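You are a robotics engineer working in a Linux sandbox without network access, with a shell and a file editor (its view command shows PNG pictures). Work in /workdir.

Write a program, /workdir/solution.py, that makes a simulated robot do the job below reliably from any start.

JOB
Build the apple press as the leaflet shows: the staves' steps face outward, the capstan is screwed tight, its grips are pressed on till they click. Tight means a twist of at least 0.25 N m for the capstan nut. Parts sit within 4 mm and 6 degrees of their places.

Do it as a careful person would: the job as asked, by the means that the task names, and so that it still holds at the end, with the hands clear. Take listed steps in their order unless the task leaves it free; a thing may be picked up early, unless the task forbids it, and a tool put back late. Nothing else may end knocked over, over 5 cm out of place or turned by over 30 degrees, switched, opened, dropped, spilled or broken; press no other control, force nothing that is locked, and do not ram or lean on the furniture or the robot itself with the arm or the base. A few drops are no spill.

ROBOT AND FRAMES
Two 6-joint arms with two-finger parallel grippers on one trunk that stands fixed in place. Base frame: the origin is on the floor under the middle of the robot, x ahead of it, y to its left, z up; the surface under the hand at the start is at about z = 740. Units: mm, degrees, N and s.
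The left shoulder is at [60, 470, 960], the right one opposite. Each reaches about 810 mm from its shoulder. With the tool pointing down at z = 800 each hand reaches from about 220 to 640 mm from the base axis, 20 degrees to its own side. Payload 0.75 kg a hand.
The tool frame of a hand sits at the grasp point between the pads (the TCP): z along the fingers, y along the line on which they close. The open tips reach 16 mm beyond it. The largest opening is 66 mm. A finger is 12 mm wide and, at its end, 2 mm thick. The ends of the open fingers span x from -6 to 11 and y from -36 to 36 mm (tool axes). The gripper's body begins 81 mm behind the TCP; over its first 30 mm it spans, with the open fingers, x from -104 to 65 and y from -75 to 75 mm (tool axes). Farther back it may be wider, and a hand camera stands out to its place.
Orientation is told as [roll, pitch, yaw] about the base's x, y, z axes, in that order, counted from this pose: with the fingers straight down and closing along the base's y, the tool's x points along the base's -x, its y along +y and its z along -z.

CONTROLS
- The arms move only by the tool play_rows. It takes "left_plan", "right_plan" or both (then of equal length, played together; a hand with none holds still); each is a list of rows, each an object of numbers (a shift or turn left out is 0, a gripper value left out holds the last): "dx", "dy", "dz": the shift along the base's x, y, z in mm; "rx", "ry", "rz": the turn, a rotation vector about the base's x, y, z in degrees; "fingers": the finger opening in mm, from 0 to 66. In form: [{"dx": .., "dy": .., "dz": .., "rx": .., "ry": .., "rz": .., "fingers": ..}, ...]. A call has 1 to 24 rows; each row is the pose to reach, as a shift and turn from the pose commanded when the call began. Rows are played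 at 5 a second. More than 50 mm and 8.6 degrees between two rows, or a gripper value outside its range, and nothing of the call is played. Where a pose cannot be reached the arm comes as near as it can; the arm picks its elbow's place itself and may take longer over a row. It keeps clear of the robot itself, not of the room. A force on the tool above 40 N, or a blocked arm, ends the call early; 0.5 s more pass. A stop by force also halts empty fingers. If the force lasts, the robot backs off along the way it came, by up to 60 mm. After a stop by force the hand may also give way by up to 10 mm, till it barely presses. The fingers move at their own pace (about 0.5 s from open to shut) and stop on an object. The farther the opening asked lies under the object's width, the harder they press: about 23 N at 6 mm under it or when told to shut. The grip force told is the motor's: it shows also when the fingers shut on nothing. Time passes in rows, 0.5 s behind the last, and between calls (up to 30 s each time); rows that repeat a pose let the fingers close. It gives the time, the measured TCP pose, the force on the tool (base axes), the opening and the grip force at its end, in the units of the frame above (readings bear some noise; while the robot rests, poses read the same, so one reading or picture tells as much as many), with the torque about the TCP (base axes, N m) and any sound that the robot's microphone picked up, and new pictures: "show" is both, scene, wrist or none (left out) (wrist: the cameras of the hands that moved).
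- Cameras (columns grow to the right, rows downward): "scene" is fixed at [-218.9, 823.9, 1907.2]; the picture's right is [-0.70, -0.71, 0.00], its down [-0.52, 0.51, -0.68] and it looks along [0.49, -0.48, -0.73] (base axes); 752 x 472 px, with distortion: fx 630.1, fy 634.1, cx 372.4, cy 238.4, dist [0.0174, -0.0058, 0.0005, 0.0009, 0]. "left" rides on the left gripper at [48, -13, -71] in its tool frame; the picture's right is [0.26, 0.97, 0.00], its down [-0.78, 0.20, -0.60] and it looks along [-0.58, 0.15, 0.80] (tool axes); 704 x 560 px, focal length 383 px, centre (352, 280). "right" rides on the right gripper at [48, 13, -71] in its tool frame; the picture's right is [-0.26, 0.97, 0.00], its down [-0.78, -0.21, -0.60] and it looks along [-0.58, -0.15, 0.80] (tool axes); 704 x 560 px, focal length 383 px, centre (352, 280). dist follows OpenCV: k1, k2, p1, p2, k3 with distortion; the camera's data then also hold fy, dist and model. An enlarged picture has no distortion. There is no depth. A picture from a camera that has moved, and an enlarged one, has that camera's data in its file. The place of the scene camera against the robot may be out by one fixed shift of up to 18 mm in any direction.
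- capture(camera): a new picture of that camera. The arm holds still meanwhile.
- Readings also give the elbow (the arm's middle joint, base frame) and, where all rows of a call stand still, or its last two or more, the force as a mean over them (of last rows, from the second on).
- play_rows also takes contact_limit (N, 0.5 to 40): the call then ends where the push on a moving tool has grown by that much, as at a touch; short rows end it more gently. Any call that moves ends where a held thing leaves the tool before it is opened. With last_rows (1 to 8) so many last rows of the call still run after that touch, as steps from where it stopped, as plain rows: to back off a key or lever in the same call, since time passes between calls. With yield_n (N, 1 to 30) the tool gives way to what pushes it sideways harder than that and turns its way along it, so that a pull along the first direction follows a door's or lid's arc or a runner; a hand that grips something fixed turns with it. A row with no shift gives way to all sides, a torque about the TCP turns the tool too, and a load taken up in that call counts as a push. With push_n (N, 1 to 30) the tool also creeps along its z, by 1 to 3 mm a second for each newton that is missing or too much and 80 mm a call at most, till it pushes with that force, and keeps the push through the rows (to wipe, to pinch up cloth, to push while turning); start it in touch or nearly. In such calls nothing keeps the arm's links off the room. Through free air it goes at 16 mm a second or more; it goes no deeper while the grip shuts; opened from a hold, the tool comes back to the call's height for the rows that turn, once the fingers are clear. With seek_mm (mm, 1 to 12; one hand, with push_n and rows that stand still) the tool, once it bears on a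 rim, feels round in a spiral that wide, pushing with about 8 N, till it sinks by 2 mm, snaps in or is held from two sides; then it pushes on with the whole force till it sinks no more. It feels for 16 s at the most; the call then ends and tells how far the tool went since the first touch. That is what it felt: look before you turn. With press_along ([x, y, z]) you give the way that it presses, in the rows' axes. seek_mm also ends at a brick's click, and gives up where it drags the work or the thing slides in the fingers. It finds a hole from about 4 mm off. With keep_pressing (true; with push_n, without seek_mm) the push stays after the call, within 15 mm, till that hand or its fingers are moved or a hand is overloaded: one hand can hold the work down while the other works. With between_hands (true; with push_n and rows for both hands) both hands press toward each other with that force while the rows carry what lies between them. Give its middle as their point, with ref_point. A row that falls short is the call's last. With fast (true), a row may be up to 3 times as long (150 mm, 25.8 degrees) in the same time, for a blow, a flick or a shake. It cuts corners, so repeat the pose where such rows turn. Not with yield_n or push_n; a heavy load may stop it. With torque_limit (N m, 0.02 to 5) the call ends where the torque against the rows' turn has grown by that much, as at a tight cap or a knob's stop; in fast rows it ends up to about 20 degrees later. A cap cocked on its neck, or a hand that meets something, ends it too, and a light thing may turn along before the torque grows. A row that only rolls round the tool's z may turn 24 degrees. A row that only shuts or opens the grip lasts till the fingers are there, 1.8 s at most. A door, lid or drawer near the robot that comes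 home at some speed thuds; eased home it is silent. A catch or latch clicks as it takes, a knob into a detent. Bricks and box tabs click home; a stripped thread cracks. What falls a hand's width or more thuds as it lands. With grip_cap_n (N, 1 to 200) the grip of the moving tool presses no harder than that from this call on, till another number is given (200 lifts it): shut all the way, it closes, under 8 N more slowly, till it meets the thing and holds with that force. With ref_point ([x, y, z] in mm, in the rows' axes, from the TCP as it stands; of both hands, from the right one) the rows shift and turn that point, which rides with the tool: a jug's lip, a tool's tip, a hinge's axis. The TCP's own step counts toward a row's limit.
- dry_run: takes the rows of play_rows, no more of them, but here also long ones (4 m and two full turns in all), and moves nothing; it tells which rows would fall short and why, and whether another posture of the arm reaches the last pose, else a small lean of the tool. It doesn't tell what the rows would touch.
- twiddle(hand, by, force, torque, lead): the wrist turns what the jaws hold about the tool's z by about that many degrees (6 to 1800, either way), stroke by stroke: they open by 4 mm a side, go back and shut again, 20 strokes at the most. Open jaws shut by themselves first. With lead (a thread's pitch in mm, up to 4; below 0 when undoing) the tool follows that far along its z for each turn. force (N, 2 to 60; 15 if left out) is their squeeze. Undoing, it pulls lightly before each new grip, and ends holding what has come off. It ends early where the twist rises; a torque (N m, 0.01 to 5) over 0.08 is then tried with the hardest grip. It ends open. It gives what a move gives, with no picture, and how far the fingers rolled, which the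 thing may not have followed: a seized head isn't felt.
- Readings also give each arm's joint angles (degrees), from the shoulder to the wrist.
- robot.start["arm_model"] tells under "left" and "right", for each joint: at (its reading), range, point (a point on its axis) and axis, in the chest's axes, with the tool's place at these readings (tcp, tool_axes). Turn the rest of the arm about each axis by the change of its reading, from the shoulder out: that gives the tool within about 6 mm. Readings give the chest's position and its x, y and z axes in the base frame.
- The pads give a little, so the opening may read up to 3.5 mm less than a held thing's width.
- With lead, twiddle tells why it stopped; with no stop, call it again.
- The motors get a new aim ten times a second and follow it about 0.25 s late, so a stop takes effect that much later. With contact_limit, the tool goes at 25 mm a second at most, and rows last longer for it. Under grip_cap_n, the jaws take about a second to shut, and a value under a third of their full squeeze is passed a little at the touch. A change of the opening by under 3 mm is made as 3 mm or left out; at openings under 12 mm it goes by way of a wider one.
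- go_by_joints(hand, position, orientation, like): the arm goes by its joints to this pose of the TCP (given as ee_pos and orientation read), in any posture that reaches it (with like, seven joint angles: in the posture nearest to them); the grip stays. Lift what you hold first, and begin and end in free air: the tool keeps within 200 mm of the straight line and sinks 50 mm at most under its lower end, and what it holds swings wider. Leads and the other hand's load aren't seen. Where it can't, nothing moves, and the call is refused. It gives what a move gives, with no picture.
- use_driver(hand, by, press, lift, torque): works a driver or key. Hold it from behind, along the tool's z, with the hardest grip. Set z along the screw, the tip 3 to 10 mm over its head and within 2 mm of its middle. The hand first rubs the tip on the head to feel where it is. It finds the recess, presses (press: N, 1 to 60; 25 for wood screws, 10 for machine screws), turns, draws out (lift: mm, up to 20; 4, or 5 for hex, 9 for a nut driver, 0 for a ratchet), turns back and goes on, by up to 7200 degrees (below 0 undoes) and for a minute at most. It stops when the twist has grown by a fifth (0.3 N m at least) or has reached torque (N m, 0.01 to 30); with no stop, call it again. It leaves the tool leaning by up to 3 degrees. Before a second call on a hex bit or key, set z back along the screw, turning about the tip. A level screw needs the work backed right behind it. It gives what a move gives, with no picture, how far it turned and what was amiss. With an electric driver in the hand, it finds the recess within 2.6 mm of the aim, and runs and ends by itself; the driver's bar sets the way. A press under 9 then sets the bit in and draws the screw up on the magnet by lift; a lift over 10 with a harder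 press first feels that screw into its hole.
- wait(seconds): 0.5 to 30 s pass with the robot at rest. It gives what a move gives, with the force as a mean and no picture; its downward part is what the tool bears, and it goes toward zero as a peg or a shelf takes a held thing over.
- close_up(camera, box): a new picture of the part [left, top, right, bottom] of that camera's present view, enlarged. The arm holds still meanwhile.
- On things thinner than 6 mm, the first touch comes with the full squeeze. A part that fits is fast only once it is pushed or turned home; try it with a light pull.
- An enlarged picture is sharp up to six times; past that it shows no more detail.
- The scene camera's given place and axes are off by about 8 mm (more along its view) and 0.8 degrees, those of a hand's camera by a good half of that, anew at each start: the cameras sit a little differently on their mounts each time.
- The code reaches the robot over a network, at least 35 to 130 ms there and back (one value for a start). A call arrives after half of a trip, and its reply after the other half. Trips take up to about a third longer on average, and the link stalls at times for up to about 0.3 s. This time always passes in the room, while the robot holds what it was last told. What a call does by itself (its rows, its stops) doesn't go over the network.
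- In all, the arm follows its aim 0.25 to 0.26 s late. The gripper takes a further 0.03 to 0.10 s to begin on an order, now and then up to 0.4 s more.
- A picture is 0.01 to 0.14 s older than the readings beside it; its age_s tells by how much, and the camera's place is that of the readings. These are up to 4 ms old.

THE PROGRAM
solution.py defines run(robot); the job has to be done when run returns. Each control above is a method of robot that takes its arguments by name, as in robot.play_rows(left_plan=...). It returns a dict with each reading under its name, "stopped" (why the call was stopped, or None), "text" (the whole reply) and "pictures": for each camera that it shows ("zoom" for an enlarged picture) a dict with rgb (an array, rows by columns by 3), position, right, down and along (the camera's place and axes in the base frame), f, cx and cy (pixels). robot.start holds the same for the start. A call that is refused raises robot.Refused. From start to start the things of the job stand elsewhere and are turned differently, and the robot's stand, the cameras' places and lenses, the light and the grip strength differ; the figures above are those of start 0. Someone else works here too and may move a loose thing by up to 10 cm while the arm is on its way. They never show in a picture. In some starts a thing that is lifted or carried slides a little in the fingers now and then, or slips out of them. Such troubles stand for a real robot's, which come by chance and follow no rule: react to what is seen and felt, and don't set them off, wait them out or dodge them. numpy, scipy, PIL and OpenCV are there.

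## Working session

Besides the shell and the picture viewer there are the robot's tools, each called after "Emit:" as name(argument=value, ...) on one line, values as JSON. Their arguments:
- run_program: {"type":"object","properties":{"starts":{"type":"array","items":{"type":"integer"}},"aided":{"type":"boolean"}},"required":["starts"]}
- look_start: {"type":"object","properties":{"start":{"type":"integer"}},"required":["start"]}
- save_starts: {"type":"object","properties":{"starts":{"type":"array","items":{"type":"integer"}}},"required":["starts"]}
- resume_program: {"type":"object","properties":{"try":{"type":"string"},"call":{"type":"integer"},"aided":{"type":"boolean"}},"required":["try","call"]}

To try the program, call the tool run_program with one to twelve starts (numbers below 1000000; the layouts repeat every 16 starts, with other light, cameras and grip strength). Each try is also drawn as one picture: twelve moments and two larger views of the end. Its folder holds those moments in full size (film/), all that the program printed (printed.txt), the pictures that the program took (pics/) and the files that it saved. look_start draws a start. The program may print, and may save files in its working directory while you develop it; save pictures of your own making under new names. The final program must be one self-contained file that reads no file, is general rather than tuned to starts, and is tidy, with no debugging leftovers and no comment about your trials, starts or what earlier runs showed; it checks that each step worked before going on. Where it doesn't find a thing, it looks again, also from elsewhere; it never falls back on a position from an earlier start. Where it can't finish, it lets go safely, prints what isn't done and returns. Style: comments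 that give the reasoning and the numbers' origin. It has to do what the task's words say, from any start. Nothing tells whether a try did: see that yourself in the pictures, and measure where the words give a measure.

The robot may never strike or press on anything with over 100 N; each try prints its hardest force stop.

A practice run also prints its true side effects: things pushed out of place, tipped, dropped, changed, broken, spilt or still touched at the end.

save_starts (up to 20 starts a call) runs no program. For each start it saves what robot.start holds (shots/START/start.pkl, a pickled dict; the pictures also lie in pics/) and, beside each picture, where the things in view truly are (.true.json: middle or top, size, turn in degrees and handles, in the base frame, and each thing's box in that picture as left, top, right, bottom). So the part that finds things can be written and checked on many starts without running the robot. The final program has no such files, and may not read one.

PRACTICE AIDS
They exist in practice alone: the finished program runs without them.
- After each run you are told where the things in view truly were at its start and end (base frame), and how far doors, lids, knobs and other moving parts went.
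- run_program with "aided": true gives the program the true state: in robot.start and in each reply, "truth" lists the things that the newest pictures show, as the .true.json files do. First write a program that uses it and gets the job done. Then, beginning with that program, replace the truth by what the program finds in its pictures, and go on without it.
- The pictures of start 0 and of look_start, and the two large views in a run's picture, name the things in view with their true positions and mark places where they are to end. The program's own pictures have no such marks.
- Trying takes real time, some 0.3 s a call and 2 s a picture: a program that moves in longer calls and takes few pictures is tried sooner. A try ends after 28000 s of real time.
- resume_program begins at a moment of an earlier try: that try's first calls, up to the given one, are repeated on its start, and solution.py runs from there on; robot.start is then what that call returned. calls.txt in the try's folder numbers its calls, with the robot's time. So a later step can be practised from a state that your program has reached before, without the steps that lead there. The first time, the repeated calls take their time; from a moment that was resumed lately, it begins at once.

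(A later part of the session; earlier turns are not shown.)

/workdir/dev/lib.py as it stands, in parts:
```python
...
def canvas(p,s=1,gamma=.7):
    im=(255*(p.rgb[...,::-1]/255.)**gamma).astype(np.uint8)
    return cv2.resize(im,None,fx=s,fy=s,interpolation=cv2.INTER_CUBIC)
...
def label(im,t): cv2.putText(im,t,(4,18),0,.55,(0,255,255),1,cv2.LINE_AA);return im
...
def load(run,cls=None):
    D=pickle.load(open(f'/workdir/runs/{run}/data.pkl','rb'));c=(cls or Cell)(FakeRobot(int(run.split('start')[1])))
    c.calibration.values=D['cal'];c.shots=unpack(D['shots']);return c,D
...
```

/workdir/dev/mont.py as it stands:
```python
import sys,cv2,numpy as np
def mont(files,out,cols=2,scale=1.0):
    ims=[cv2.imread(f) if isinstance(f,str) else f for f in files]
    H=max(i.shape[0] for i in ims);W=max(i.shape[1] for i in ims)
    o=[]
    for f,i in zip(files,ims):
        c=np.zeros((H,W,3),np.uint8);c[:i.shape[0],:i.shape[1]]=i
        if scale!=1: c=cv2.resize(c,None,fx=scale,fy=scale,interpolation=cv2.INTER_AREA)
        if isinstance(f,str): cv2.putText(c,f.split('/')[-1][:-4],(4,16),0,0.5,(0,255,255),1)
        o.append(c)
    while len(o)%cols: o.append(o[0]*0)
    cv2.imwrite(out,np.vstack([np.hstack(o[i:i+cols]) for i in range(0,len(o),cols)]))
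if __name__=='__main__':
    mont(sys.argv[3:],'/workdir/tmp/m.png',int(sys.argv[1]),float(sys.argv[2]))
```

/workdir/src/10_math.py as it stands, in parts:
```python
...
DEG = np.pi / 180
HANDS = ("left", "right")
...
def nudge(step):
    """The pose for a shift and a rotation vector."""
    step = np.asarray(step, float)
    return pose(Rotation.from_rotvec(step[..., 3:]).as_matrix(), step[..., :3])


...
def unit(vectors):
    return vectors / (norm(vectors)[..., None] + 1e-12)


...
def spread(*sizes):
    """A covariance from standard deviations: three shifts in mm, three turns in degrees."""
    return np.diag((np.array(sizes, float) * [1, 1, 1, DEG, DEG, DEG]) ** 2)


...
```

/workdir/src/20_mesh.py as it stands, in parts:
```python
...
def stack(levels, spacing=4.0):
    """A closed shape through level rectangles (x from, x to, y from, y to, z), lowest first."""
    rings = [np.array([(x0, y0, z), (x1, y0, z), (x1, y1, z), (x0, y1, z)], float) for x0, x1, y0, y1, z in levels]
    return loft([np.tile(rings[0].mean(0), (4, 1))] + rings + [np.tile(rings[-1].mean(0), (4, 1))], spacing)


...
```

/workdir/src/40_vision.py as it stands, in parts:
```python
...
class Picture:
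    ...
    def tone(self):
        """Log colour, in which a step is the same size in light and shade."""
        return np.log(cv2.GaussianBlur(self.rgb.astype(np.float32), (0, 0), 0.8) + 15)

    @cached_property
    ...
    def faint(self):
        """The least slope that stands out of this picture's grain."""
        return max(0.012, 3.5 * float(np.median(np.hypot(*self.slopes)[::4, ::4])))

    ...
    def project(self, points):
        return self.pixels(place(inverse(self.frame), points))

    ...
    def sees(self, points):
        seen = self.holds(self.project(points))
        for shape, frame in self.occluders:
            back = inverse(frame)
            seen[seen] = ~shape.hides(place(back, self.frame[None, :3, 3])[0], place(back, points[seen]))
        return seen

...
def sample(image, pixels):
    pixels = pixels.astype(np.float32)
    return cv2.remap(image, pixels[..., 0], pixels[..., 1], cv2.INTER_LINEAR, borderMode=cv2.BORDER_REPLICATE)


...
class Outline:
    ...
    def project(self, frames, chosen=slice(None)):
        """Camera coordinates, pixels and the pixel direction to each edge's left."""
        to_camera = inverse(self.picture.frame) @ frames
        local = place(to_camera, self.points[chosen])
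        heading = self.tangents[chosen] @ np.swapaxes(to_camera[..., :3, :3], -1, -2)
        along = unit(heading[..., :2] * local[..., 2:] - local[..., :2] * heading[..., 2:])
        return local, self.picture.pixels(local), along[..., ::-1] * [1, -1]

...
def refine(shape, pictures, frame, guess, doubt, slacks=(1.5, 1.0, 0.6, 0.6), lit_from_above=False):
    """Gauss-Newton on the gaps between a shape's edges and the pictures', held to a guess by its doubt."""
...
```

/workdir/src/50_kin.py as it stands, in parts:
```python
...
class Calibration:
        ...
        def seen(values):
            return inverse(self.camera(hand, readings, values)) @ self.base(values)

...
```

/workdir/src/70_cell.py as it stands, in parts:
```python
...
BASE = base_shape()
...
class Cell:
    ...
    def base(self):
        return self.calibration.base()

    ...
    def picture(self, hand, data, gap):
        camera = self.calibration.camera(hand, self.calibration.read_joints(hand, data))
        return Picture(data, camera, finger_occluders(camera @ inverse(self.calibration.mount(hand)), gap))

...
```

```bash
cd /workdir; cat src/70_cell.py dev/hook.py dev/m1.py dev/lib.py dev/build.py
```

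```text
# ---------------------------------------------------------------- the work cell

TABLE = 740.0  # as told; the calibration says where it truly is
BOWL_FLOOR = 51.1  # above the table
BASE = base_shape()
# The part of the table that the arms can reach.
AREA = np.array([[265, -625], [800, 620]])


class Cell:
    """The two arms, and what is known of the things around them."""

    def __init__(self, robot):
        self.robot = robot
        self.calibration = Calibration({hand: Geometry(robot.start, hand) for hand in HANDS}, [500, 50, TABLE + BOWL_FLOOR])
        self.arms = {hand: Arm(robot, hand, self.calibration) for hand in HANDS}
        self.bodies = {hand: Body(arm) for hand, arm in self.arms.items()}
        self.shots = []
        # Till the table has been looked at, all of it counts as taller than the press, and its far side as tall as the leaflet.
        self.unknown = [(box(200, 1000, -800, 800, TABLE, TABLE + 200) + box(680, 1000, -800, 800, TABLE, TABLE + 280), np.eye(4))]
        self.relief = Relief(TABLE, self.unknown)
        self.away = set()

    @property
    def base(self):
        return self.calibration.base()

    @property
    def table(self):
        return self.base[2, 3] - BOWL_FLOOR

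    def go(self, arm, joints, fingers=None):
        """Bring an arm to a posture by a free way, with the other one out on its own side."""
        for other in self.arms.values():
            if other is not arm:
                self.withdraw(other)
        self.away.discard(arm.hand)
        arm.travel(self.bodies[arm.hand].route(self.relief, joints, max(arm.gap, fingers or 0)), fingers)

    def withdraw(self, arm):
        if arm.hand not in self.away:
            home = np.array([8 if arm.hand == "left" else -8, -18, 98, 0, 85, 0]) * DEG
            arm.travel(self.bodies[arm.hand].route(self.relief, home, OPEN), OPEN, speed=40)
            self.away.add(arm.hand)

    def shoot(self, arm):
        data = self.robot.capture(camera=arm.hand)["pictures"][arm.hand]
        self.shots.append((arm.hand, data, arm.gap))
        return self.picture(*self.shots[-1])

    def picture(self, hand, data, gap):
        camera = self.calibration.camera(hand, self.calibration.read_joints(hand, data))
        return Picture(data, camera, finger_occluders(camera @ inverse(self.calibration.mount(hand)), gap))

    def free_postures(self, arm, joints, count):
        joints = joints[arm.strain(joints) < 1.0][:count]
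        return joints[self.bodies[arm.hand].clearance(self.relief, joints, OPEN) > 15]

    # ---- calibration

    def red_disc(self, picture):
        """The place where the picture looks most like the red base, and the share of the base that shows there."""
        grid = np.moveaxis(np.mgrid[AREA[0, 0]:AREA[1, 0]:4, AREA[0, 1]:AREA[1, 1]:4, 0:1], 0, -1)[:, :, 0] + UP * (TABLE + 66)
        red, green, blue = np.moveaxis(sample(picture.tone, picture.project(grid.reshape(-1, 3)).reshape(*grid.shape[:2], 2)), -1, 0)
        is_red = (red - green > 0.45) & (abs(green - blue) < 0.45 * (red - green))
        seen = picture.sees(grid.reshape(-1, 3)).reshape(red.shape)
        round_patch = cv2.getStructuringElement(cv2.MORPH_ELLIPSE, (51, 51)).astype(np.float32)
        share = cv2.filter2D(seen * (1.5 * is_red - 0.5), -1, round_patch / round_patch.sum(), borderType=cv2.BORDER_CONSTANT)
        best = np.unravel_index(share.argmax(), share.shape)
        return grid[best], share[best]

    def find_base(self):
        """Roughly where the base is, from the first pictures or else from looks along the table."""
        pictures = [self.picture(hand, self.robot.start["pictures"][hand], OPEN) for hand in HANDS]
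        spot, share = max(map(self.red_disc, pictures), key=lambda found: found[1])
        for y in (100, -100, 300, -300, 450, -450):
            if share > 0.25:
                return spot
            arm = self.arms["left" if y > 0 else "right"]
            self.go(arm, self.nearest(arm, vantage_points(arm, [480, y, TABLE], (380, 480), (50, 90))), OPEN)
            spot, share = self.red_disc(self.shoot(arm))
        raise Trouble("the press base isn't to be seen")

    def nearest(self, arm, joints):
        joints = self.free_postures(arm, joints[np.argsort(arm.distance(joints, arm.joints))], 200)
        if not len(joints):
            raise Trouble(f"the {arm.hand} camera can't get a view")
        return joints[0]

    def calibrate(self, arm):
        """Look at the base, each time from where the calibration is least sure, till it predicts what is seen."""
        calibration, hand, good = self.calibration, arm.hand, 0
        for _ in range(18):
            rim = place(self.base, np.array([[75.0, 0, 20], [-75, 0, 20], [0, 75, 20], [0, -75, 20]]))
            joints = vantage_points(arm, rim.mean(0), (240, 430), (36, 88), 12000)
            joints = self.free_postures(arm, joints[in_view(arm, joints, rim).all(1)], 150)
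            if not len(joints):
                raise Trouble(f"the {hand} camera can't get a view of the base")
            doubts = np.sqrt(np.trace(calibration.base_doubt(hand, joints - arm.offsets)[:, :3, :3], axis1=1, axis2=2))
            if good >= 7 and doubts.max() < 1.0:
                return
            self.go(arm, joints[np.argmax(np.log(doubts) - arm.distance(joints, arm.joints) / (4000 if good else 300))], OPEN)
            picture = self.shoot(arm)
            readings = calibration.read_joints(hand, self.shots[-1][1])
            guess, doubt = self.base, calibration.base_doubt(hand, readings)
            if not good:
                spot, share = self.red_disc(picture)
                guess = pose(guess[:3, :3], np.r_[spot[:2], guess[2, 3]])
                doubt = spread(8, 8, 16, 3.5, 3.5, 7)
                if not calibration.views and share > 0.25:
                    calibration.guess[24:26] = calibration.values[24:26] = spot[:2]
            for tries in (1500, 6000):
                fit = fit_shape(BASE, [picture], guess, doubt, True, tries)
                if fit.share > 0.52 and fit.count > 150:
                    fit = refine(BASE, [picture], fit.frame, fit.frame, spread(5, 5, 5, 3, 3, 3), (0.8, 0.6, 0.6), True)
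                    good += calibration.add(hand, readings, inverse(picture.frame) @ fit.frame, fit.covariance)
                    break
        if good < 6:
            raise Trouble(f"the {hand} arm couldn't be calibrated on the base")


# ======== development harness (not part of the final program)
import pickle, time, traceback, os
np.set_printoptions(precision=2, suppress=True, linewidth=200)
LOG = []
class Spy:
    def __init__(s, robot, n=0):
        s._r = robot; s.n = n; s.start = robot.start; s.Refused = robot.Refused; s.truth = {}; s.last = None; s.time = 0
    def __getattr__(s, name):
        f = getattr(s._r, name)
        def call(**kw):
            r = f(**kw); s.n += 1; s.last = r; s.time = r.get('time', s.time)
            LOG.append(dict(n=s.n, name=name, kw=kw, r={k: v for k, v in r.items() if k != 'pictures'}))
            if r.get('stopped') or r.get('sound') or 'short' in r.get('text', ''): print('  #%d' % s.n, name, r.get('stopped'), r.get('sound'), [l for l in r['text'].split('\n') if 'short' in l])
            return r
        return call
def dump(name, x):
    with open(name, 'wb') as f: pickle.dump(x, f)
def pack(shots):
    return [(h, {**d, 'rgb': cv2.imencode('.png', d['rgb'])[1]}, *rest) for h, d, *rest in shots]
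def run(robot):
    robot = Spy(robot); c = Cell(robot); t = time.process_time()
    try:
        spot = c.find_base(); print('base', spot)
        c.calibration.guess[24:26] = c.calibration.values[24:26] = spot[:2]
        for h in sorted(HANDS, key=lambda h: norm(c.arms[h].geometry.shoulder - spot)):
            c.calibrate(c.arms[h]); print(h, len(c.shots), len(c.calibration.views), robot.n, time.process_time() - t)
        u = np.r_[np.tile([DEG] * 6 + [1] * 3 + [DEG] * 3, 2), 1, 1, 1, DEG]
        print((c.calibration.values / u)[[0,1,2,3,4,5,12,13,14,15,16,17,24,25,26,27]], norm(c.calibration.misfits(c.calibration.values)).max())
        grid = np.moveaxis(np.mgrid[285:780:30, -610:600:30, 0:1], 0, -1).reshape(-1, 3) + UP * (c.table + 10)
        relief = Relief(c.table, [(BASE, c.base)])
        grid = grid[relief.height(grid, 8) < c.table + 5]; need = np.full(len(grid), 1.0)
        for h in ('right', 'left'):
            arm = c.arms[h]; own = (grid[:, 1] < c.base[1, 3]) == (h == 'right')
            for k in range(6):
                if (need * own).sum() < 6: break
                q = c.free_postures(arm, vantage_points(arm, grid[own & (need > 0)], (330, 480), (50, 90)), 150)
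                eye = (arm.geometry.tool(q) @ c.calibration.mount(h))[:, None, :3, 3]
                seen = in_view(arm, q, grid, relief) & (norm(eye - grid) < 560) & (unit(eye - grid)[..., 2] > .66)
                b = np.argmax(seen @ (need * own) - arm.distance(q, arm.joints) / 60)
                c.go(arm, q[b], OPEN); c.shoot(arm); need[seen[b]] = 0
            print(h, k, (need * own).sum())
    except Exception: traceback.print_exc()
    print('calls', robot.n, 'time', robot.time, 'cpu', time.process_time() - t)
    dump('data.pkl', dict(shots=pack(c.shots), cal=c.calibration.values, log=LOG))
import sys,glob,pickle,time
sys.path.insert(0,'/workdir/dev')
for _f in sorted(glob.glob('/workdir/src/*.py')): exec(compile(open(_f).read(),_f,'exec'))
from mont import mont
np.set_printoptions(precision=2,suppress=True,linewidth=200)
def canvas(p,s=1,gamma=.7):
    im=(255*(p.rgb[...,::-1]/255.)**gamma).astype(np.uint8)
    return cv2.resize(im,None,fx=s,fy=s,interpolation=cv2.INTER_CUBIC)
def dots(im,uv,col,s=1,r=.9):
    for u,v in (uv+.5)*s-.5:
        if abs(u)<5000 and abs(v)<5000: cv2.circle(im,(int(u*16),int(v*16)),int(r*16),col,-1,cv2.LINE_AA,4)
    return im
def overlay(p,shape,T,im=None,s=1,lit=False,col=None,r=1.1):
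    if im is None: im=canvas(p,s)
    o=Outline(p,shape,T,lit)
    if len(o.points):
        uv=o.project(T)[1];g,w,_,px=o.match(T,.6);ok=(w>.2)&(abs(g)<1.5*np.hypot(.5*px,.15))
        dots(im,uv[ok],col or (0,255,0),s,r);dots(im,uv[~ok],col or (255,0,255),s,r)
    return im
def label(im,t): cv2.putText(im,t,(4,18),0,.55,(0,255,255),1,cv2.LINE_AA);return im
def crop(im,uv,pad=25,size=470):
    lo=uv.min(0)-pad;hi=uv.max(0)+pad;c=(lo+hi)/2;h=max(hi-lo)/2;k=size/(2*h)
    return cv2.warpAffine(im,np.array([[k,0,size/2-k*c[0]],[0,k,size/2-k*c[1]]]),(size,size),flags=cv2.INTER_CUBIC)
class FakeRobot:
    def __init__(s,n): s.start=pickle.load(open(f'/workdir/shots/{n%16}/start.pkl','rb'))
def unpack(shots): return [(h,{**d,'rgb':cv2.imdecode(d['rgb'],1)},*r) for h,d,*r in shots]
def load(run,cls=None):
    D=pickle.load(open(f'/workdir/runs/{run}/data.pkl','rb'));c=(cls or Cell)(FakeRobot(int(run.split('start')[1])))
    c.calibration.values=D['cal'];c.shots=unpack(D['shots']);return c,D
U=np.array([1,1,1,DEG,DEG,DEG])
"""python3 dev/build.py [extra.py ...] -> solution.py (src/*.py + extras); also importable: from build import L"""
import glob,sys,os
def text(extra=()):
    return ''.join(open(f).read() for f in sorted(glob.glob('/workdir/src/*.py'))+list(extra))
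if __name__=='__main__':
    open('/workdir/solution.py','w').write(text(sys.argv[1:]))
```

View /workdir/start0/pics/000_scene.png

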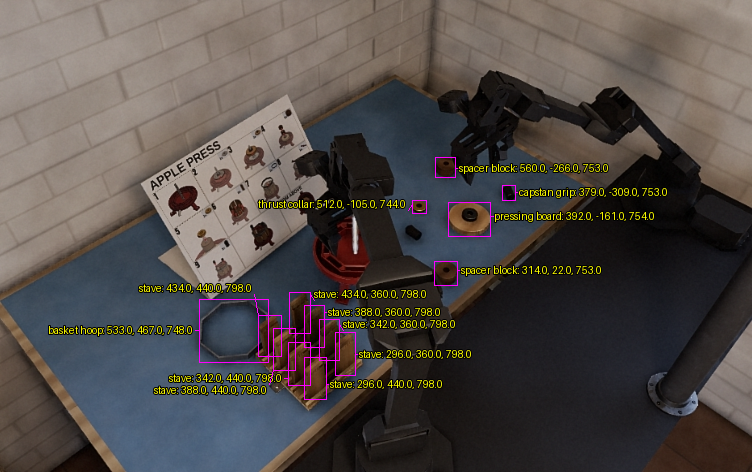

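```bash
cd /workdir; ls shots/0 shots/0/pics runs/011_start0 runs/011_start0/pics | head -80; python3 -c "
import json
d=json.load(open('shots/0/pics/000_scene.true.json'))
print(type(d))
for t in (d if isinstance(d,list) else d.get('things',d)): print(t)
"; cat dev/mont.py
```

```text
runs/011_start0:
calls.txt
data.pkl
film
film.png
pics
printed.txt
solution.py

runs/011_start0/pics:
000_left.json
000_left.png
000_right.json
000_right.png
000_scene.json
000_scene.png
009_left.json
009_left.png
013_left.json
013_left.png
019_left.json
019_left.png
025_left.json
025_left.png
028_left.json
028_left.png
032_left.json
032_left.png
035_left.json
035_left.png
042_right.json
042_right.png
047_right.json
047_right.png
054_right.json
054_right.png
058_right.json
058_right.png
061_right.json
061_right.png
065_right.json
065_right.png
067_right.json
067_right.png
070_right.json
070_right.png
075_right.json
075_right.png
079_right.json
079_right.png
081_right.json
081_right.png
085_right.json
085_right.png
091_left.json
091_left.png
093_left.json
093_left.png
097_left.json
097_left.png

shots/0:
pics
start.pkl

shots/0/pics:
000_left.json
000_left.png
000_left.true.json
000_right.json
000_right.png
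000_right.true.json
000_scene.json
000_scene.png
000_scene.true.json
<class 'dict'>
{'name': 'strainer plate', 'centre': [299.0, 220.0, 747.0], 'size': [106.0, 101.0, 14.0], 'yaw': 135.0, 'tilt': 0, 'foot_top_z': [740.0, 754.0]}
{'name': 'pressing board', 'centre': [392.0, -161.0, 754.0], 'size': [106.0, 101.0, 28.0], 'yaw': -76.0, 'tilt': 0, 'foot_top_z': [740.0, 768.0], 'box': [448, 202, 490, 236]}
{'name': 'spacer block', 'centre': [314.0, 22.0, 753.0], 'size': [52.0, 49.0, 26.0], 'yaw': 87.0, 'tilt': 0, 'foot_top_z': [740.0, 766.0], 'box': [434, 261, 457, 285]}
{'name': 'spacer block', 'centre': [560.0, -266.0, 753.0], 'size': [52.0, 49.0, 26.0], 'yaw': 31.0, 'tilt': 0, 'foot_top_z': [740.0, 766.0], 'box': [435, 157, 455, 177]}
{'name': 'thrust collar', 'centre': [512.0, -105.0, 744.0], 'size': [38.0, 36.0, 9.0], 'yaw': 137.0, 'tilt': 0, 'foot_top_z': [740.0, 749.0], 'box': [412, 200, 426, 213]}
{'name': 'stave', 'centre': [296.0, 440.0, 798.0], 'size': [40.0, 11.0, 105.0], 'yaw': -90.0, 'tilt': 0, 'foot_top_z': [746.0, 851.0], 'box': [304, 357, 326, 399]}
{'name': 'stave', 'centre': [296.0, 360.0, 798.0], 'size': [40.0, 11.0, 105.0], 'yaw': -90.0, 'tilt': 0, 'foot_top_z': [746.0, 851.0], 'box': [335, 332, 355, 375]}
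{'name': 'stave', 'centre': [342.0, 440.0, 798.0], 'size': [40.0, 11.0, 105.0], 'yaw': -90.0, 'tilt': 0, 'foot_top_z': [746.0, 851.0], 'box': [288, 342, 310, 385]}
{'name': 'stave', 'centre': [342.0, 360.0, 798.0], 'size': [40.0, 11.0, 105.0], 'yaw': -90.0, 'tilt': 0, 'foot_top_z': [746.0, 851.0], 'box': [319, 319, 339, 360]}
{'name': 'stave', 'centre': [388.0, 440.0, 798.0], 'size': [40.0, 11.0, 105.0], 'yaw': -90.0, 'tilt': 0, 'foot_top_z': [746.0, 851.0], 'box': [273, 328, 295, 370]}
{'name': 'stave', 'centre': [388.0, 360.0, 798.0], 'size': [40.0, 11.0, 105.0], 'yaw': -90.0, 'tilt': 0, 'foot_top_z': [746.0, 851.0], 'box': [304, 305, 324, 347]}
{'name': 'stave', 'centre': [434.0, 440.0, 798.0], 'size': [40.0, 11.0, 105.0], 'yaw': -90.0, 'tilt': 0, 'foot_top_z': [746.0, 851.0], 'box': [258, 315, 281, 356]}
{'name': 'stave', 'centre': [434.0, 360.0, 798.0], 'size': [40.0, 11.0, 105.0], 'yaw': -90.0, 'tilt': 0, 'foot_top_z': [746.0, 851.0], 'box': [289, 292, 310, 333]}
{'name': 'basket hoop', 'centre': [533.0, 467.0, 748.0], 'size': [145.0, 145.0, 16.0], 'yaw': -173.0, 'tilt': 0, 'foot_top_z': [740.0, 756.0], 'box': [199, 299, 268, 362]}
{'name': 'capstan nut', 'centre': [591.0, 20.0, 757.0], 'size': [146.0, 29.0, 34.0], 'yaw': -89.0, 'tilt': 0, 'foot_top_z': [740.0, 774.0]}
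{'name': 'capstan grip', 'centre': [379.0, -309.0, 753.0], 'size': [26.0, 26.0, 40.0], 'yaw': 144.0, 'tilt': 88, 'foot_top_z': [739.0, 766.0], 'box': [502, 185, 515, 200]}
import sys,cv2,numpy as np
def mont(files,out,cols=2,scale=1.0):
    ims=[cv2.imread(f) if isinstance(f,str) else f for f in files]
    H=max(i.shape[0] for i in ims);W=max(i.shape[1] for i in ims)
    o=[]
    for f,i in zip(files,ims):
        c=np.zeros((H,W,3),np.uint8);c[:i.shape[0],:i.shape[1]]=i
        if scale!=1: c=cv2.resize(c,None,fx=scale,fy=scale,interpolation=cv2.INTER_AREA)
        if isinstance(f,str): cv2.putText(c,f.split('/')[-1][:-4],(4,16),0,0.5,(0,255,255),1)
        o.append(c)
    while len(o)%cols: o.append(o[0]*0)
    cv2.imwrite(out,np.vstack([np.hstack(o[i:i+cols]) for i in range(0,len(o),cols)]))
if __name__=='__main__':
    mont(sys.argv[3:],'/workdir/tmp/m.png',int(sys.argv[1]),float(sys.argv[2]))
```

```bash
cd /workdir; cat > dev/s0.py <<'E'
import sys; sys.path.insert(0,'/workdir/dev')
from lib import *
c,D=load(sys.argv[1])
ims=[canvas(c.picture(*s),1,.8) for s in c.shots[-int(sys.argv[2]):]]
mont(ims,'tmp/m.png',3,.8)
print(len(c.shots))
E
python3 dev/s0.py 011_start0 9
```

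```text
22
```

View /workdir/tmp/m.png

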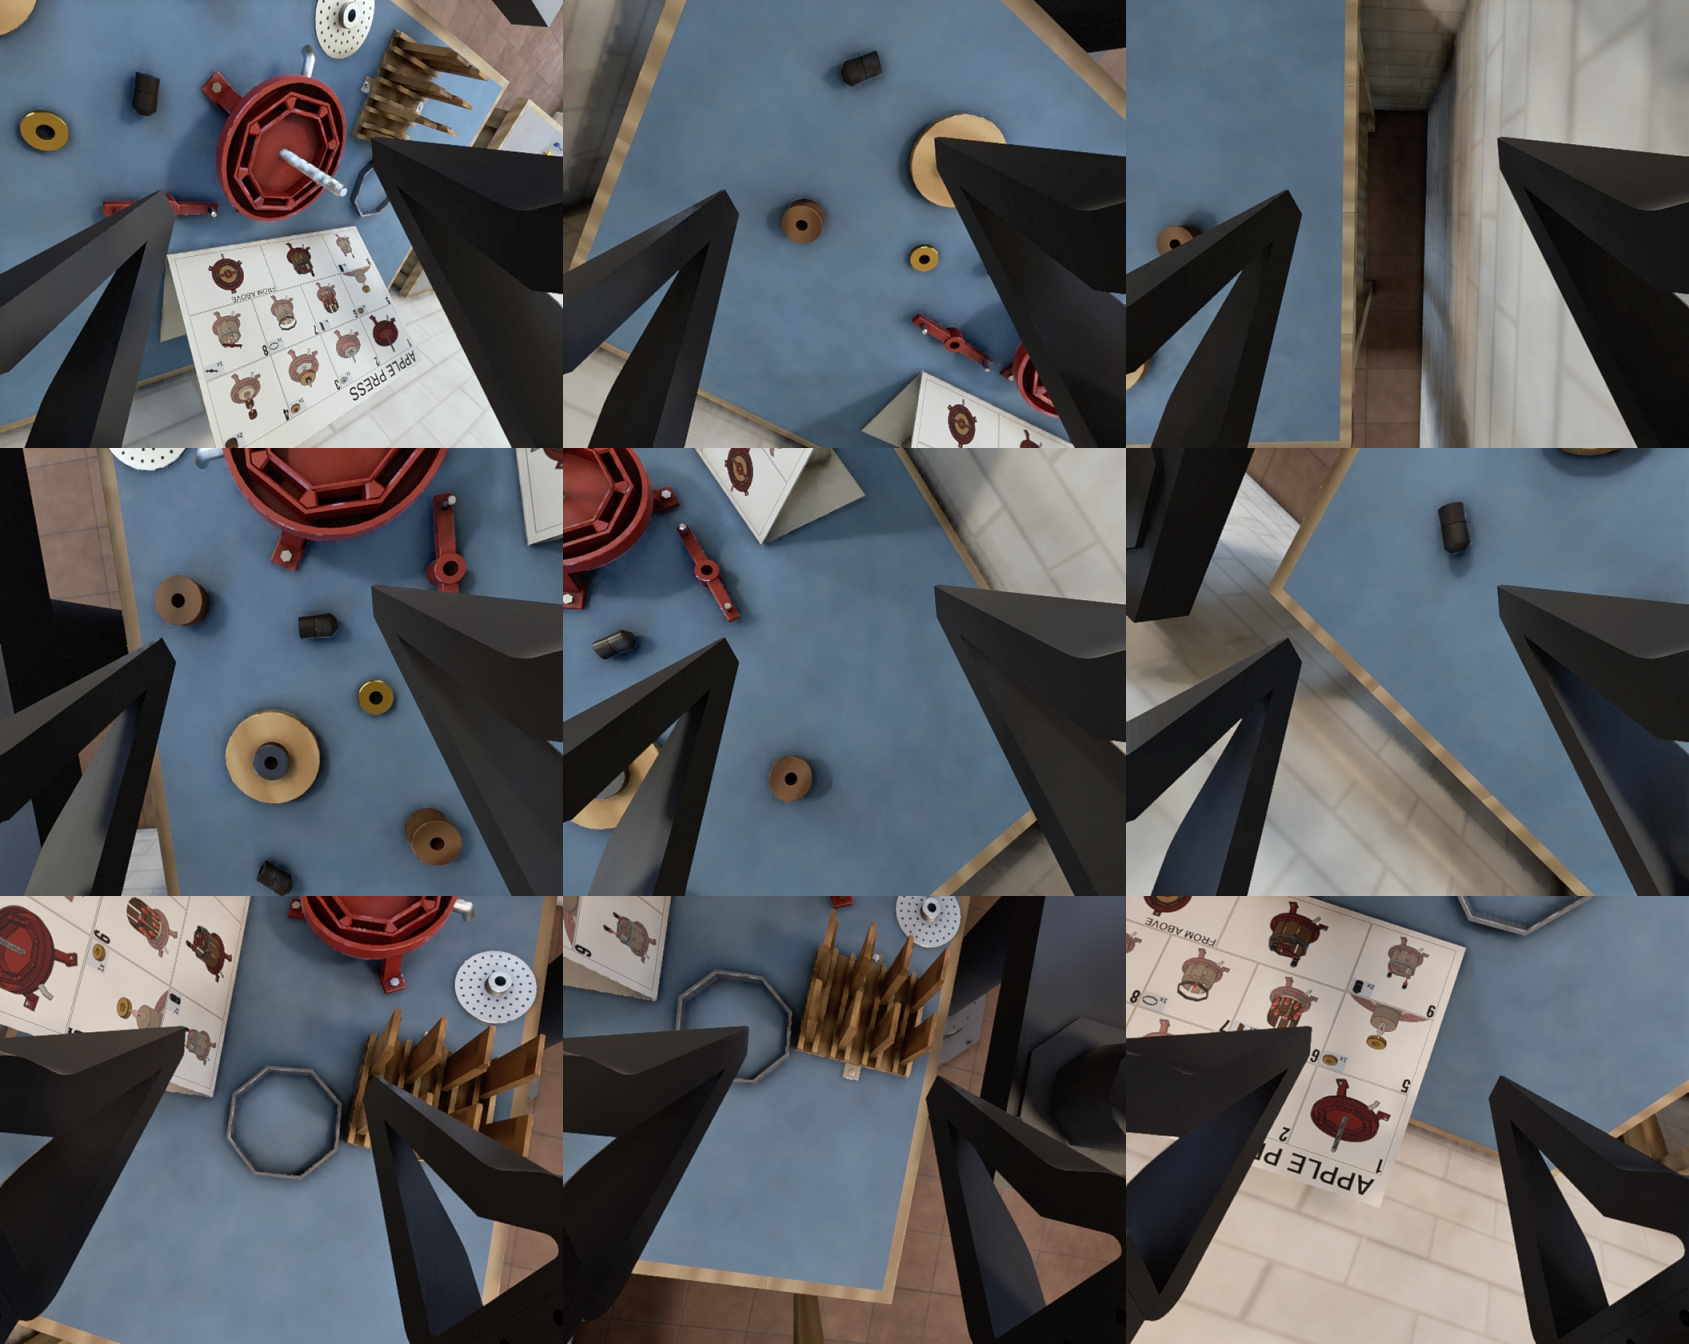

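```bash
cd /workdir; cat > dev/n0.py <<'E'
import sys; sys.path.insert(0,'/workdir/dev')
from lib import *
for run in ['011_start0','011_start2','011_start3','011_start5','011_start6','011_start8','011_start9','011_start11','010_start1']:
  c,D=load(run)
  for h in HANDS:
    S=[s for s in c.shots if s[0]==h][:4]
    if not S: continue
    out=[]
    im=np.concatenate([s[1]['rgb'] for s in S]).astype(np.float32)
    b=cv2.GaussianBlur(im,(0,0),.8); gx=cv2.Sobel(b,-1,1,0,scale=1/8)
    for lo,hi in ((0,15),(15,30),(30,50),(50,80),(80,120),(120,180),(180,250)):
        m=(b>=lo)&(b<hi); out.append(np.median(abs(gx[m]))/.675 if m.sum()>500 else np.nan)
    hp=im-cv2.GaussianBlur(im,(0,0),1.5); m=(abs(hp)<8).all(2)
    print(run,h,np.array(out),'corr',np.corrcoef(hp[m].T)[0,1:], 'faint %.3f'%c.picture(*S[0]).faint, 'med',np.median(im.reshape(-1,3),0))
E
python3 dev/n0.py
```

```text
011_start0 left [0.31 0.46 0.98 0.81 0.71 0.88 0.56] corr [0.8  0.66] faint 0.045 med [64. 63. 64.]
011_start0 right [0.36 0.47 0.83 0.86 0.79 1.18 0.71] corr [0.82 0.67] faint 0.053 med [70. 79. 80.]
011_start2 left [0.41 0.47 0.64 1.03 0.88 0.97 0.64] corr [0.79 0.63] faint 0.050 med [80. 87. 92.]
011_start2 right [0.33 0.4  0.92 0.95 0.82 0.94 0.66] corr [0.81 0.66] faint 0.047 med [ 84.  93. 102.]
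011_start3 left [0.49 0.79 0.99 0.77 0.77 0.8  2.97] corr [0.76 0.61] faint 0.070 med [54. 55. 58.]
011_start3 right [0.56 0.74 1.1  0.94 0.86 1.26 0.93] corr [0.81 0.68] faint 0.058 med [66. 71. 71.]
011_start5 left [0.82 0.99 1.57 1.18 1.13 1.24 1.1 ] corr [0.78 0.71] faint 0.083 med [67. 73. 83.]
011_start5 right [0.3  0.45 0.55 0.63 0.76 0.79 0.59] corr [0.78 0.59] faint 0.036 med [69. 81. 93.]
011_start6 left [0.4  0.55 0.85 0.87 0.74 0.76 0.52] corr [0.81 0.66] faint 0.048 med [63. 61. 66.]
011_start6 right [0.57 0.73 1.05 1.08 0.76 1.29 1.16] corr [0.75 0.62] faint 0.071 med [83. 64. 58.]
011_start8 left [0.63 0.72 0.88 1.18 1.01 1.08 1.02] corr [0.79 0.67] faint 0.063 med [78. 85. 90.]
011_start8 right [0.83 0.96 1.21 1.27 1.16 1.24 1.15] corr [0.78 0.71] faint 0.078 med [74. 85. 91.]
011_start9 left [0.78 0.73 1.05 1.36 1.09 1.09 0.86] corr [0.79 0.69] faint 0.066 med [ 78.  87. 101.]
011_start9 right [0.42 0.55 0.56 1.08 1.03 1.22 0.94] corr [0.82 0.68] faint 0.047 med [ 93. 100. 113.]
011_start11 left [0.35 0.44 0.81 0.86 0.72 0.93 0.65] corr [0.79 0.64] faint 0.044 med [72. 78. 84.]
011_start11 right [0.7  1.   1.32 1.08 1.02 1.57 1.01] corr [0.8  0.71] faint 0.072 med [67. 71. 68.]
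010_start1 left [0.4  0.46 0.79 0.83 0.68 0.72 0.53] corr [0.77 0.58] faint 0.044 med [70. 77. 88.]
010_start1 right [0.47 0.73 0.79 0.95 0.94 1.3  0.81] corr [0.82 0.7 ] faint 0.047 med [72. 76. 79.]
```

```bash
cd /workdir; cat > dev/n1.py <<'E'
import sys; sys.path.insert(0,'/workdir/dev')
from lib import *
runs=['011_start0','011_start2','011_start3','011_start5','011_start6','011_start8','011_start9','010_start1']
data=[load(r)[0] for r in runs]
def variant(tonef,k,floor,sig=.8):
    class P(Picture):
        @cached_property
        def tone(s): return tonef(cv2.GaussianBlur(s.rgb.astype(np.float32),(0,0),sig))
        @cached_property
        def faint(s): return max(floor,k*float(np.quantile(np.hypot(*s.slopes)[::4,::4],.3)))
    return P
P0=Picture
for name,P in [('cur',P0),('log50 k4',variant(lambda v:np.log(v+50),4,.005)),('log50 k3',variant(lambda v:np.log(v+50),3,.005)),('sqrt k4',variant(lambda v:np.sqrt(v+15)/5,4,.005)),('sqrt k3',variant(lambda v:np.sqrt(v+15)/5,3,.005)),('sqrt k2',variant(lambda v:np.sqrt(v+15)/5,2,.005))]:
    Picture=P; good=[];bad=[];f=[]
    for c in data:
        for s in c.shots[:14:2]:
            p=c.picture(*s)
            fit=refine(BASE,[p],c.base,c.base,spread(3,3,3,1,1,1),(1.5,.8,.6,.6),True)
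            if fit.count<150: continue
            good.append(fit.share); f.append(p.faint)
            for d in ([5,3,0,0,0,0],[0,0,0,0,0,20*DEG],[-3,4,5,0,0,0]):
                T=c.base@nudge(d); bad.append(refine(BASE,[p],T,T,spread(1,1,1,.3,.3,.3),(1.5,.8,.6,.6),True).share)
    print(name,'good',np.quantile(good,[0,.1,.5,.9]),'bad',np.quantile(np.reshape(bad,(-1,3)),[.5,1],axis=0).ravel(),'faint',np.quantile(f,[0,.5,1])*100)
E
python3 dev/n1.py; cat runs/011_start11/printed.txt | tail -12
```

```text
cur good [0.51 0.58 0.65 0.71] bad [0.19 0.43 0.2  0.37 0.48 0.56] faint [3.55 5.66 9.92]
log50 k4 good [0.51 0.58 0.65 0.71] bad [0.19 0.43 0.2  0.37 0.48 0.56] faint [3.55 5.66 9.92]
log50 k3 good [0.51 0.58 0.65 0.71] bad [0.19 0.43 0.2  0.37 0.48 0.56] faint [3.55 5.66 9.92]
sqrt k4 good [0.51 0.58 0.65 0.71] bad [0.19 0.43 0.2  0.37 0.48 0.56] faint [3.55 5.66 9.92]
sqrt k3 good [0.51 0.58 0.65 0.71] bad [0.19 0.43 0.2  0.37 0.48 0.56] faint [3.55 5.66 9.92]
sqrt k2 good [0.51 0.58 0.65 0.71] bad [0.19 0.43 0.2  0.37 0.48 0.56] faint [3.55 5.66 9.92]
base [525. 107. 806.]
left 7 7 23 2.500315893
Traceback (most recent call last):
  File "solution.py", line 1102, in run
    c.calibrate(c.arms[h]); print(h, len(c.shots), len(c.calibration.views), robot.n, time.process_time() - t)
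    ~~~~~~~~~~~^^^^^^^^^^^
  File "solution.py", line 1074, in calibrate
    raise Trouble(f"the {hand} arm couldn't be calibrated on the base")
<run_path>.Trouble: the right arm couldn't be calibrated on the base
calls 66 time 184.1 cpu 22.764136946
```

```bash
cd /workdir; sed -i 's/    Picture=P; good/    import lib; lib.Picture=P; good/' dev/n1.py; python3 dev/n1.py
```

```text
cur good [0.51 0.58 0.65 0.71] bad [0.19 0.43 0.2  0.37 0.48 0.56] faint [3.55 5.66 9.92]
log50 k4 good [0.58 0.65 0.72 0.76] bad [0.21 0.45 0.21 0.39 0.5  0.62] faint [1.54 2.37 4.27]
log50 k3 good [0.59 0.66 0.72 0.77] bad [0.22 0.46 0.22 0.4  0.51 0.63] faint [1.16 1.78 3.2 ]
sqrt k4 good [0.61 0.68 0.74 0.77] bad [0.21 0.46 0.21 0.4  0.5  0.64] faint [2.08 3.14 5.54]
sqrt k3 good [0.62 0.68 0.75 0.78] bad [0.22 0.46 0.23 0.4  0.5  0.65] faint [1.56 2.35 4.16]
sqrt k2 good [0.62 0.68 0.75 0.78] bad [0.24 0.47 0.25 0.4  0.51 0.65] faint [1.04 1.57 2.77]
```

```bash
cd /workdir; python3 - <<'E'
import re
s=open('src/40_vision.py').read()
s=s.replace('''        """Log colour, in which a step is the same size in light and shade."""
        return np.log(cv2.GaussianBlur(self.rgb.astype(np.float32), (0, 0), 0.8) + 15)
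''','''        """The root of the colour, in which grain is as strong in light as in shade."""
        return np.sqrt(cv2.GaussianBlur(self.rgb.astype(np.float32), (0, 0), 0.8) + 15) / 5

    @cached_property
    def colour(self):
        """Red over green, blue over green and brightness, all as logarithms; shade leaves the first two alone."""
        red, green, blue = cv2.split(np.log(cv2.GaussianBlur(self.rgb.astype(np.float32), (0, 0), 1.2) + 6))
        return cv2.merge([red - green, blue - green, (red + green + blue) / 3])
''')
s=s.replace("return max(0.012, 3.5 * float(np.median(np.hypot(*self.slopes)[::4, ::4])))","return max(0.008, 4 * float(np.quantile(np.hypot(*self.slopes)[::4, ::4], 0.3)))")
open('src/40_vision.py','w').write(s)
E
cat > dev/o0.py <<'E'
import sys; sys.path.insert(0,'/workdir/dev')
from lib import *
def ortho(c,z,step=2.,x=(240,900),y=(-660,700),shots=None):
    X,Y=np.meshgrid(np.arange(x[1],x[0],-step),np.arange(y[1],y[0],-step),indexing='ij');P=np.stack([X,Y,X*0+z],-1)
    best=np.zeros(X.shape);out=np.zeros(X.shape+(3,),np.uint8)
    for s in shots or c.shots:
        p=c.picture(*s);seen=p.sees(P.reshape(-1,3)).reshape(X.shape)
        w=cv2.erode(seen.astype(np.uint8),np.ones((5,5)))*unit(p.frame[:3,3]-P)[...,2]
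        im=sample(canvas(p,1,.8),p.project(P.reshape(-1,3)).reshape(*X.shape,2))
        m=w>best;out[m]=im[m];best[m]=w[m]
    return out
if __name__=='__main__':
    ims=[]
    for r in ['011_start0','011_start2','011_start3','011_start5','011_start6','011_start8','011_start9','010_start1']:
        c,D=load(r);ims.append(label(ortho(c,c.table),r))
    mont(ims,'tmp/m.png',2,1)
E
python3 dev/o0.py
```

```text
(no output)
```

View /workdir/tmp/m.png

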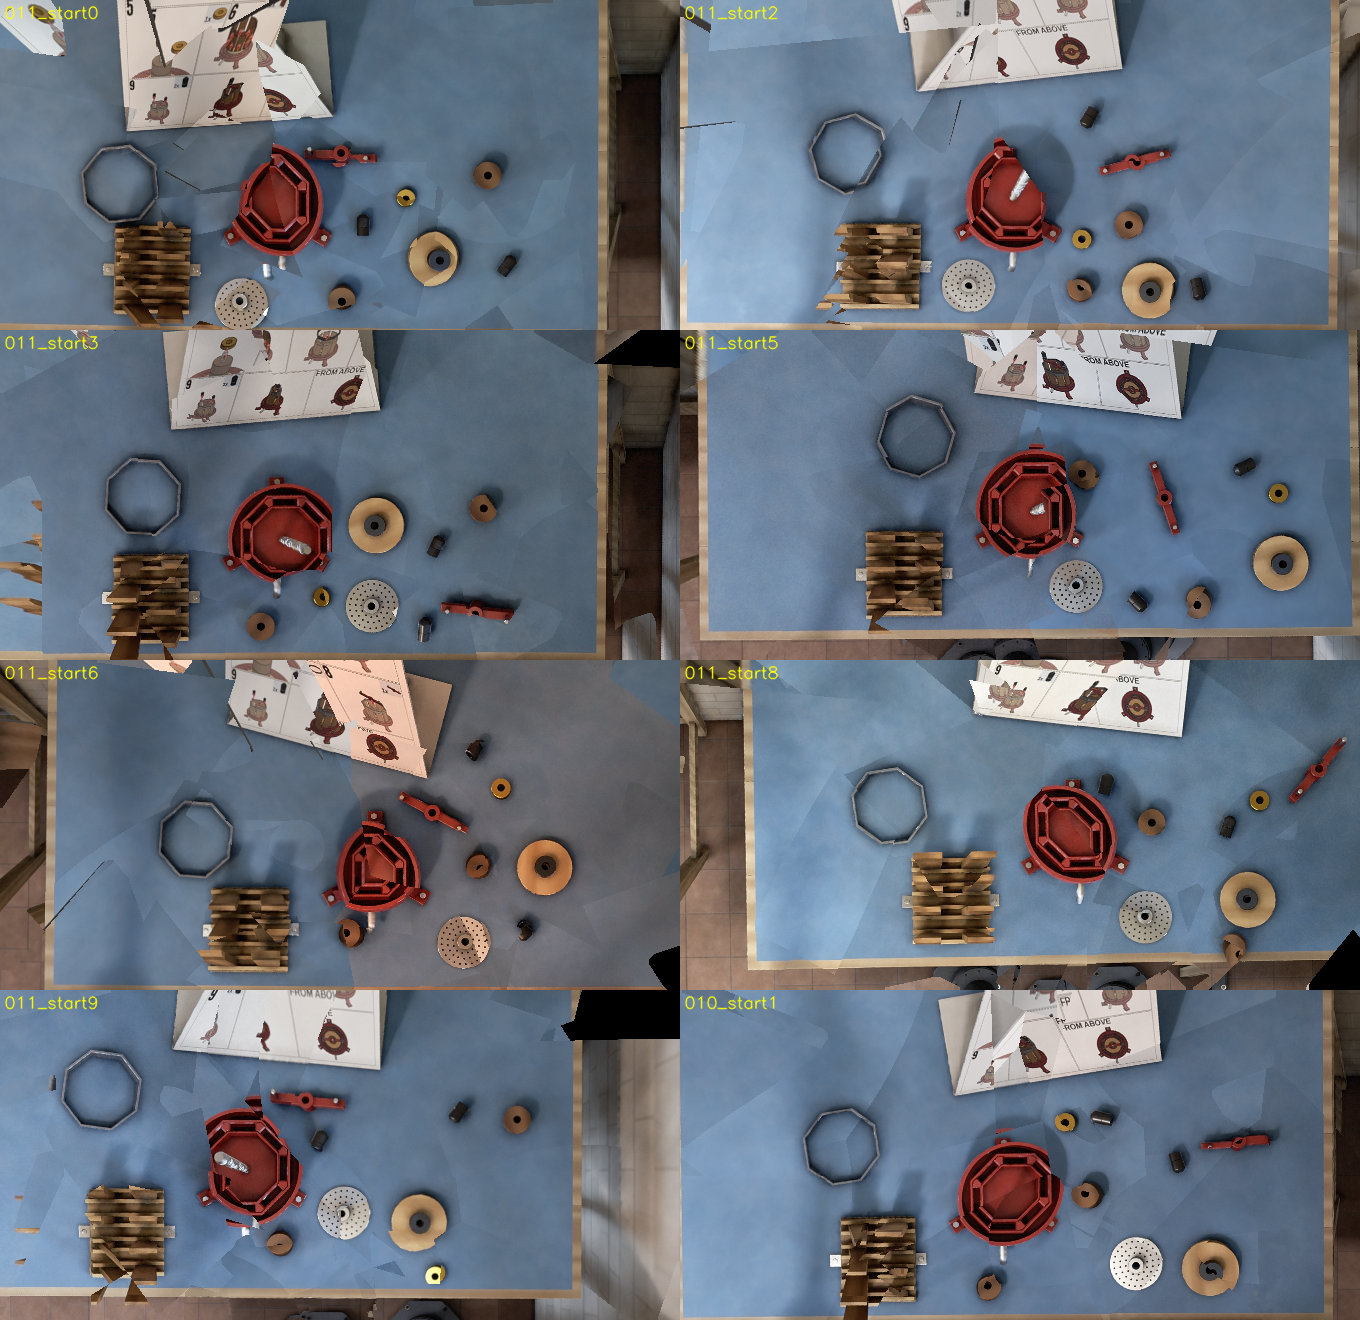

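```bash
cd /workdir; ls runs/005_start1/pics runs/007_start1/pics runs/006_start1/pics| grep png | tr '\n' ' '; cat dev/meas.py | head -50; python3 dev/mont.py 8 .28 runs/005_start1/pics/*zoom.png runs/007_start1/pics/*zoom.png
```

```text
000_left.png 000_right.png 000_scene.png 002_right.png 003_zoom.png 007_right.png 008_zoom.png 012_right.png 013_zoom.png 016_right.png 017_zoom.png 021_right.png 022_zoom.png 024_right.png 025_zoom.png 029_right.png 030_zoom.png 032_right.png 033_zoom.png 037_right.png 038_zoom.png 040_right.png 041_zoom.png 045_right.png 046_zoom.png 048_right.png 049_zoom.png 055_left.png 056_zoom.png 057_zoom.png 058_zoom.png 062_left.png 063_zoom.png 068_left.png 069_zoom.png 070_zoom.png 074_left.png 075_zoom.png 000_left.png 000_right.png 000_scene.png 006_left.png 007_zoom.png 010_left.png 012_zoom.png 015_left.png 016_zoom.png 020_left.png 021_zoom.png 000_left.png 000_right.png 000_scene.png 006_left.png 007_zoom.png 010_left.png 012_zoom.png 015_left.png 016_zoom.png 020_left.png 021_zoom.png 025_left.png 026_zoom.png 029_left.png 031_zoom.png 034_left.png 035_zoom.png 039_left.png 040_zoom.png from lib import *
import inspect,json
st=pickle.load(open('shots/1/start.pkl','rb'))
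G={h:Geometry(st,h) for h in HANDS}
cal=Calibration(G,[490,40,790]);cal.values,cal.views=pickle.load(open('tmp/cal1.pkl','rb'))
F=stack([(-27,27,-2,26,-66),(-27,27,-1,26,-50),(-7,12,-1,4,17)])
def pic(l):
    h=l['cam'];q=cal.read_joints(h,l['pic']);C=cal.camera(h,q);tool=C@inverse(cal.mount(h));g=l['state'][h+'_finger_gap']/2
    return Picture(l['pic'],C,[(F,tool@shift(y=g)),(F,tool@turn(2,np.pi)@shift(x=-5,y=g))])
def measure(fn,base,free,insts,slacks=(2,1.5,1,.7,.5,.4),lit=False,doubt=spread(3,3,3,.2,.2,3),cam=.25):
    """insts: list of (pose,[pictures]); every picture gets own small pose freedom"""
    d={k:v.default for k,v in inspect.signature(fn).parameters.items()};d.update(base)
    T0=[fit_shape(fn(**d),ps,T,doubt,lit).frame for T,ps in insts]
    Ts=[[T]*len(ps) for T,(_,ps) in zip(T0,insts)];n=len(free);x0=np.array([d[k] for k in free])
    for sl in slacks:
        S=fn(**d);dS=[]
        for k in free:
            for e in(1e-4,-1e-4):
                S2=fn(**{**d,k:d[k]+e})
                if len(S2.edges)==len(S.edges): dS.append((S2.edges[:,0]-S.edges[:,0])/e);break
            else: dS.append(0*S.edges[:,0])
        N=n+6*len(insts)+6*sum(len(p) for _,p in insts);H=np.zeros((N,N));b=np.zeros(N);o=n+6*len(insts)
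        H[:n,:n]=np.eye(n)*.05;b[:n]=.05*(x0-[d[k] for k in free])
        for i,(T,ps) in enumerate(insts):
            a=slice(n+6*i,n+6*i+6);P=np.linalg.inv(doubt);H[a,a]+=P;b[a]-=P@step_of(inverse(T)@T0[i])
            for j,p in enumerate(ps):
                c=slice(o,o+6);o+=6;P=np.linalg.inv(spread(cam,cam,cam,.05,.05,.05));H[c,c]+=P;b[c]-=P@step_of(inverse(T0[i])@Ts[i][j])
                O=Outline(p,S,Ts[i][j],lit)
                if not len(O.points): continue
                g,w,pull,px=O.match(Ts[i][j],sl)
                idx=[np.argmin(norm(S.edges[:,0]-q)) for q in O.points]
                J=np.zeros((len(g),N));J[:,a]=pull;J[:,c]=pull
                for k in range(n): J[:,k]=dot(pull[:,:3],dS[k][idx])
                nz=np.hypot(.5*px,.08);W=w/(1+(g/np.maximum(nz,sl/3))**2)**2/nz**2/2
                H+=(J.T*W)@J;b+=(J.T*W)@g
        x=np.linalg.solve(H,b);sd=np.sqrt(np.diag(np.linalg.inv(H)))[:n];o=n+6*len(insts)
        for k,v in zip(free,x): d[k]+=v
        for i in range(len(insts)):
            T0[i]=T0[i]@nudge(x[n+6*i:n+6*i+6])
            for j in range(len(Ts[i])): Ts[i][j]=Ts[i][j]@nudge(x[n+6*i:n+6*i+6]+x[o:o+6]);o+=6
    print(fn.__name__,' '.join('%s=%.2f(%.2f)'%(k,d[k],s) for k,s in zip(free,sd)),[(T[:3,3].round(1).tolist(),round(float(yaw_of(T)/DEG),1)) for T in T0])
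    S=fn(**d)
    return [overlay(p,S,Ts[i][j],lit=lit,r=1.3) for i,(T,ps) in enumerate(insts) for j,p in enumerate(ps)]
L=pickle.load(open('runs/005_start1/log.pkl','rb'))
P=lambda *i:[pic(L[k]) for k in i]
def at(x,y,z=740,yaw=0): return shift(x,y,z)@turn(2,yaw*DEG)
if __name__=='__main__':
    ims=[]
    ims+=measure(strainer_shape,{},'radius plate hub height bore bevel'.split(),[(at(353,-217),P(1,3))])
    ims+=measure(board_shape,{},'radius plate hub height bore bevel'.split(),[(at(347,-362),P(5,7))])
```

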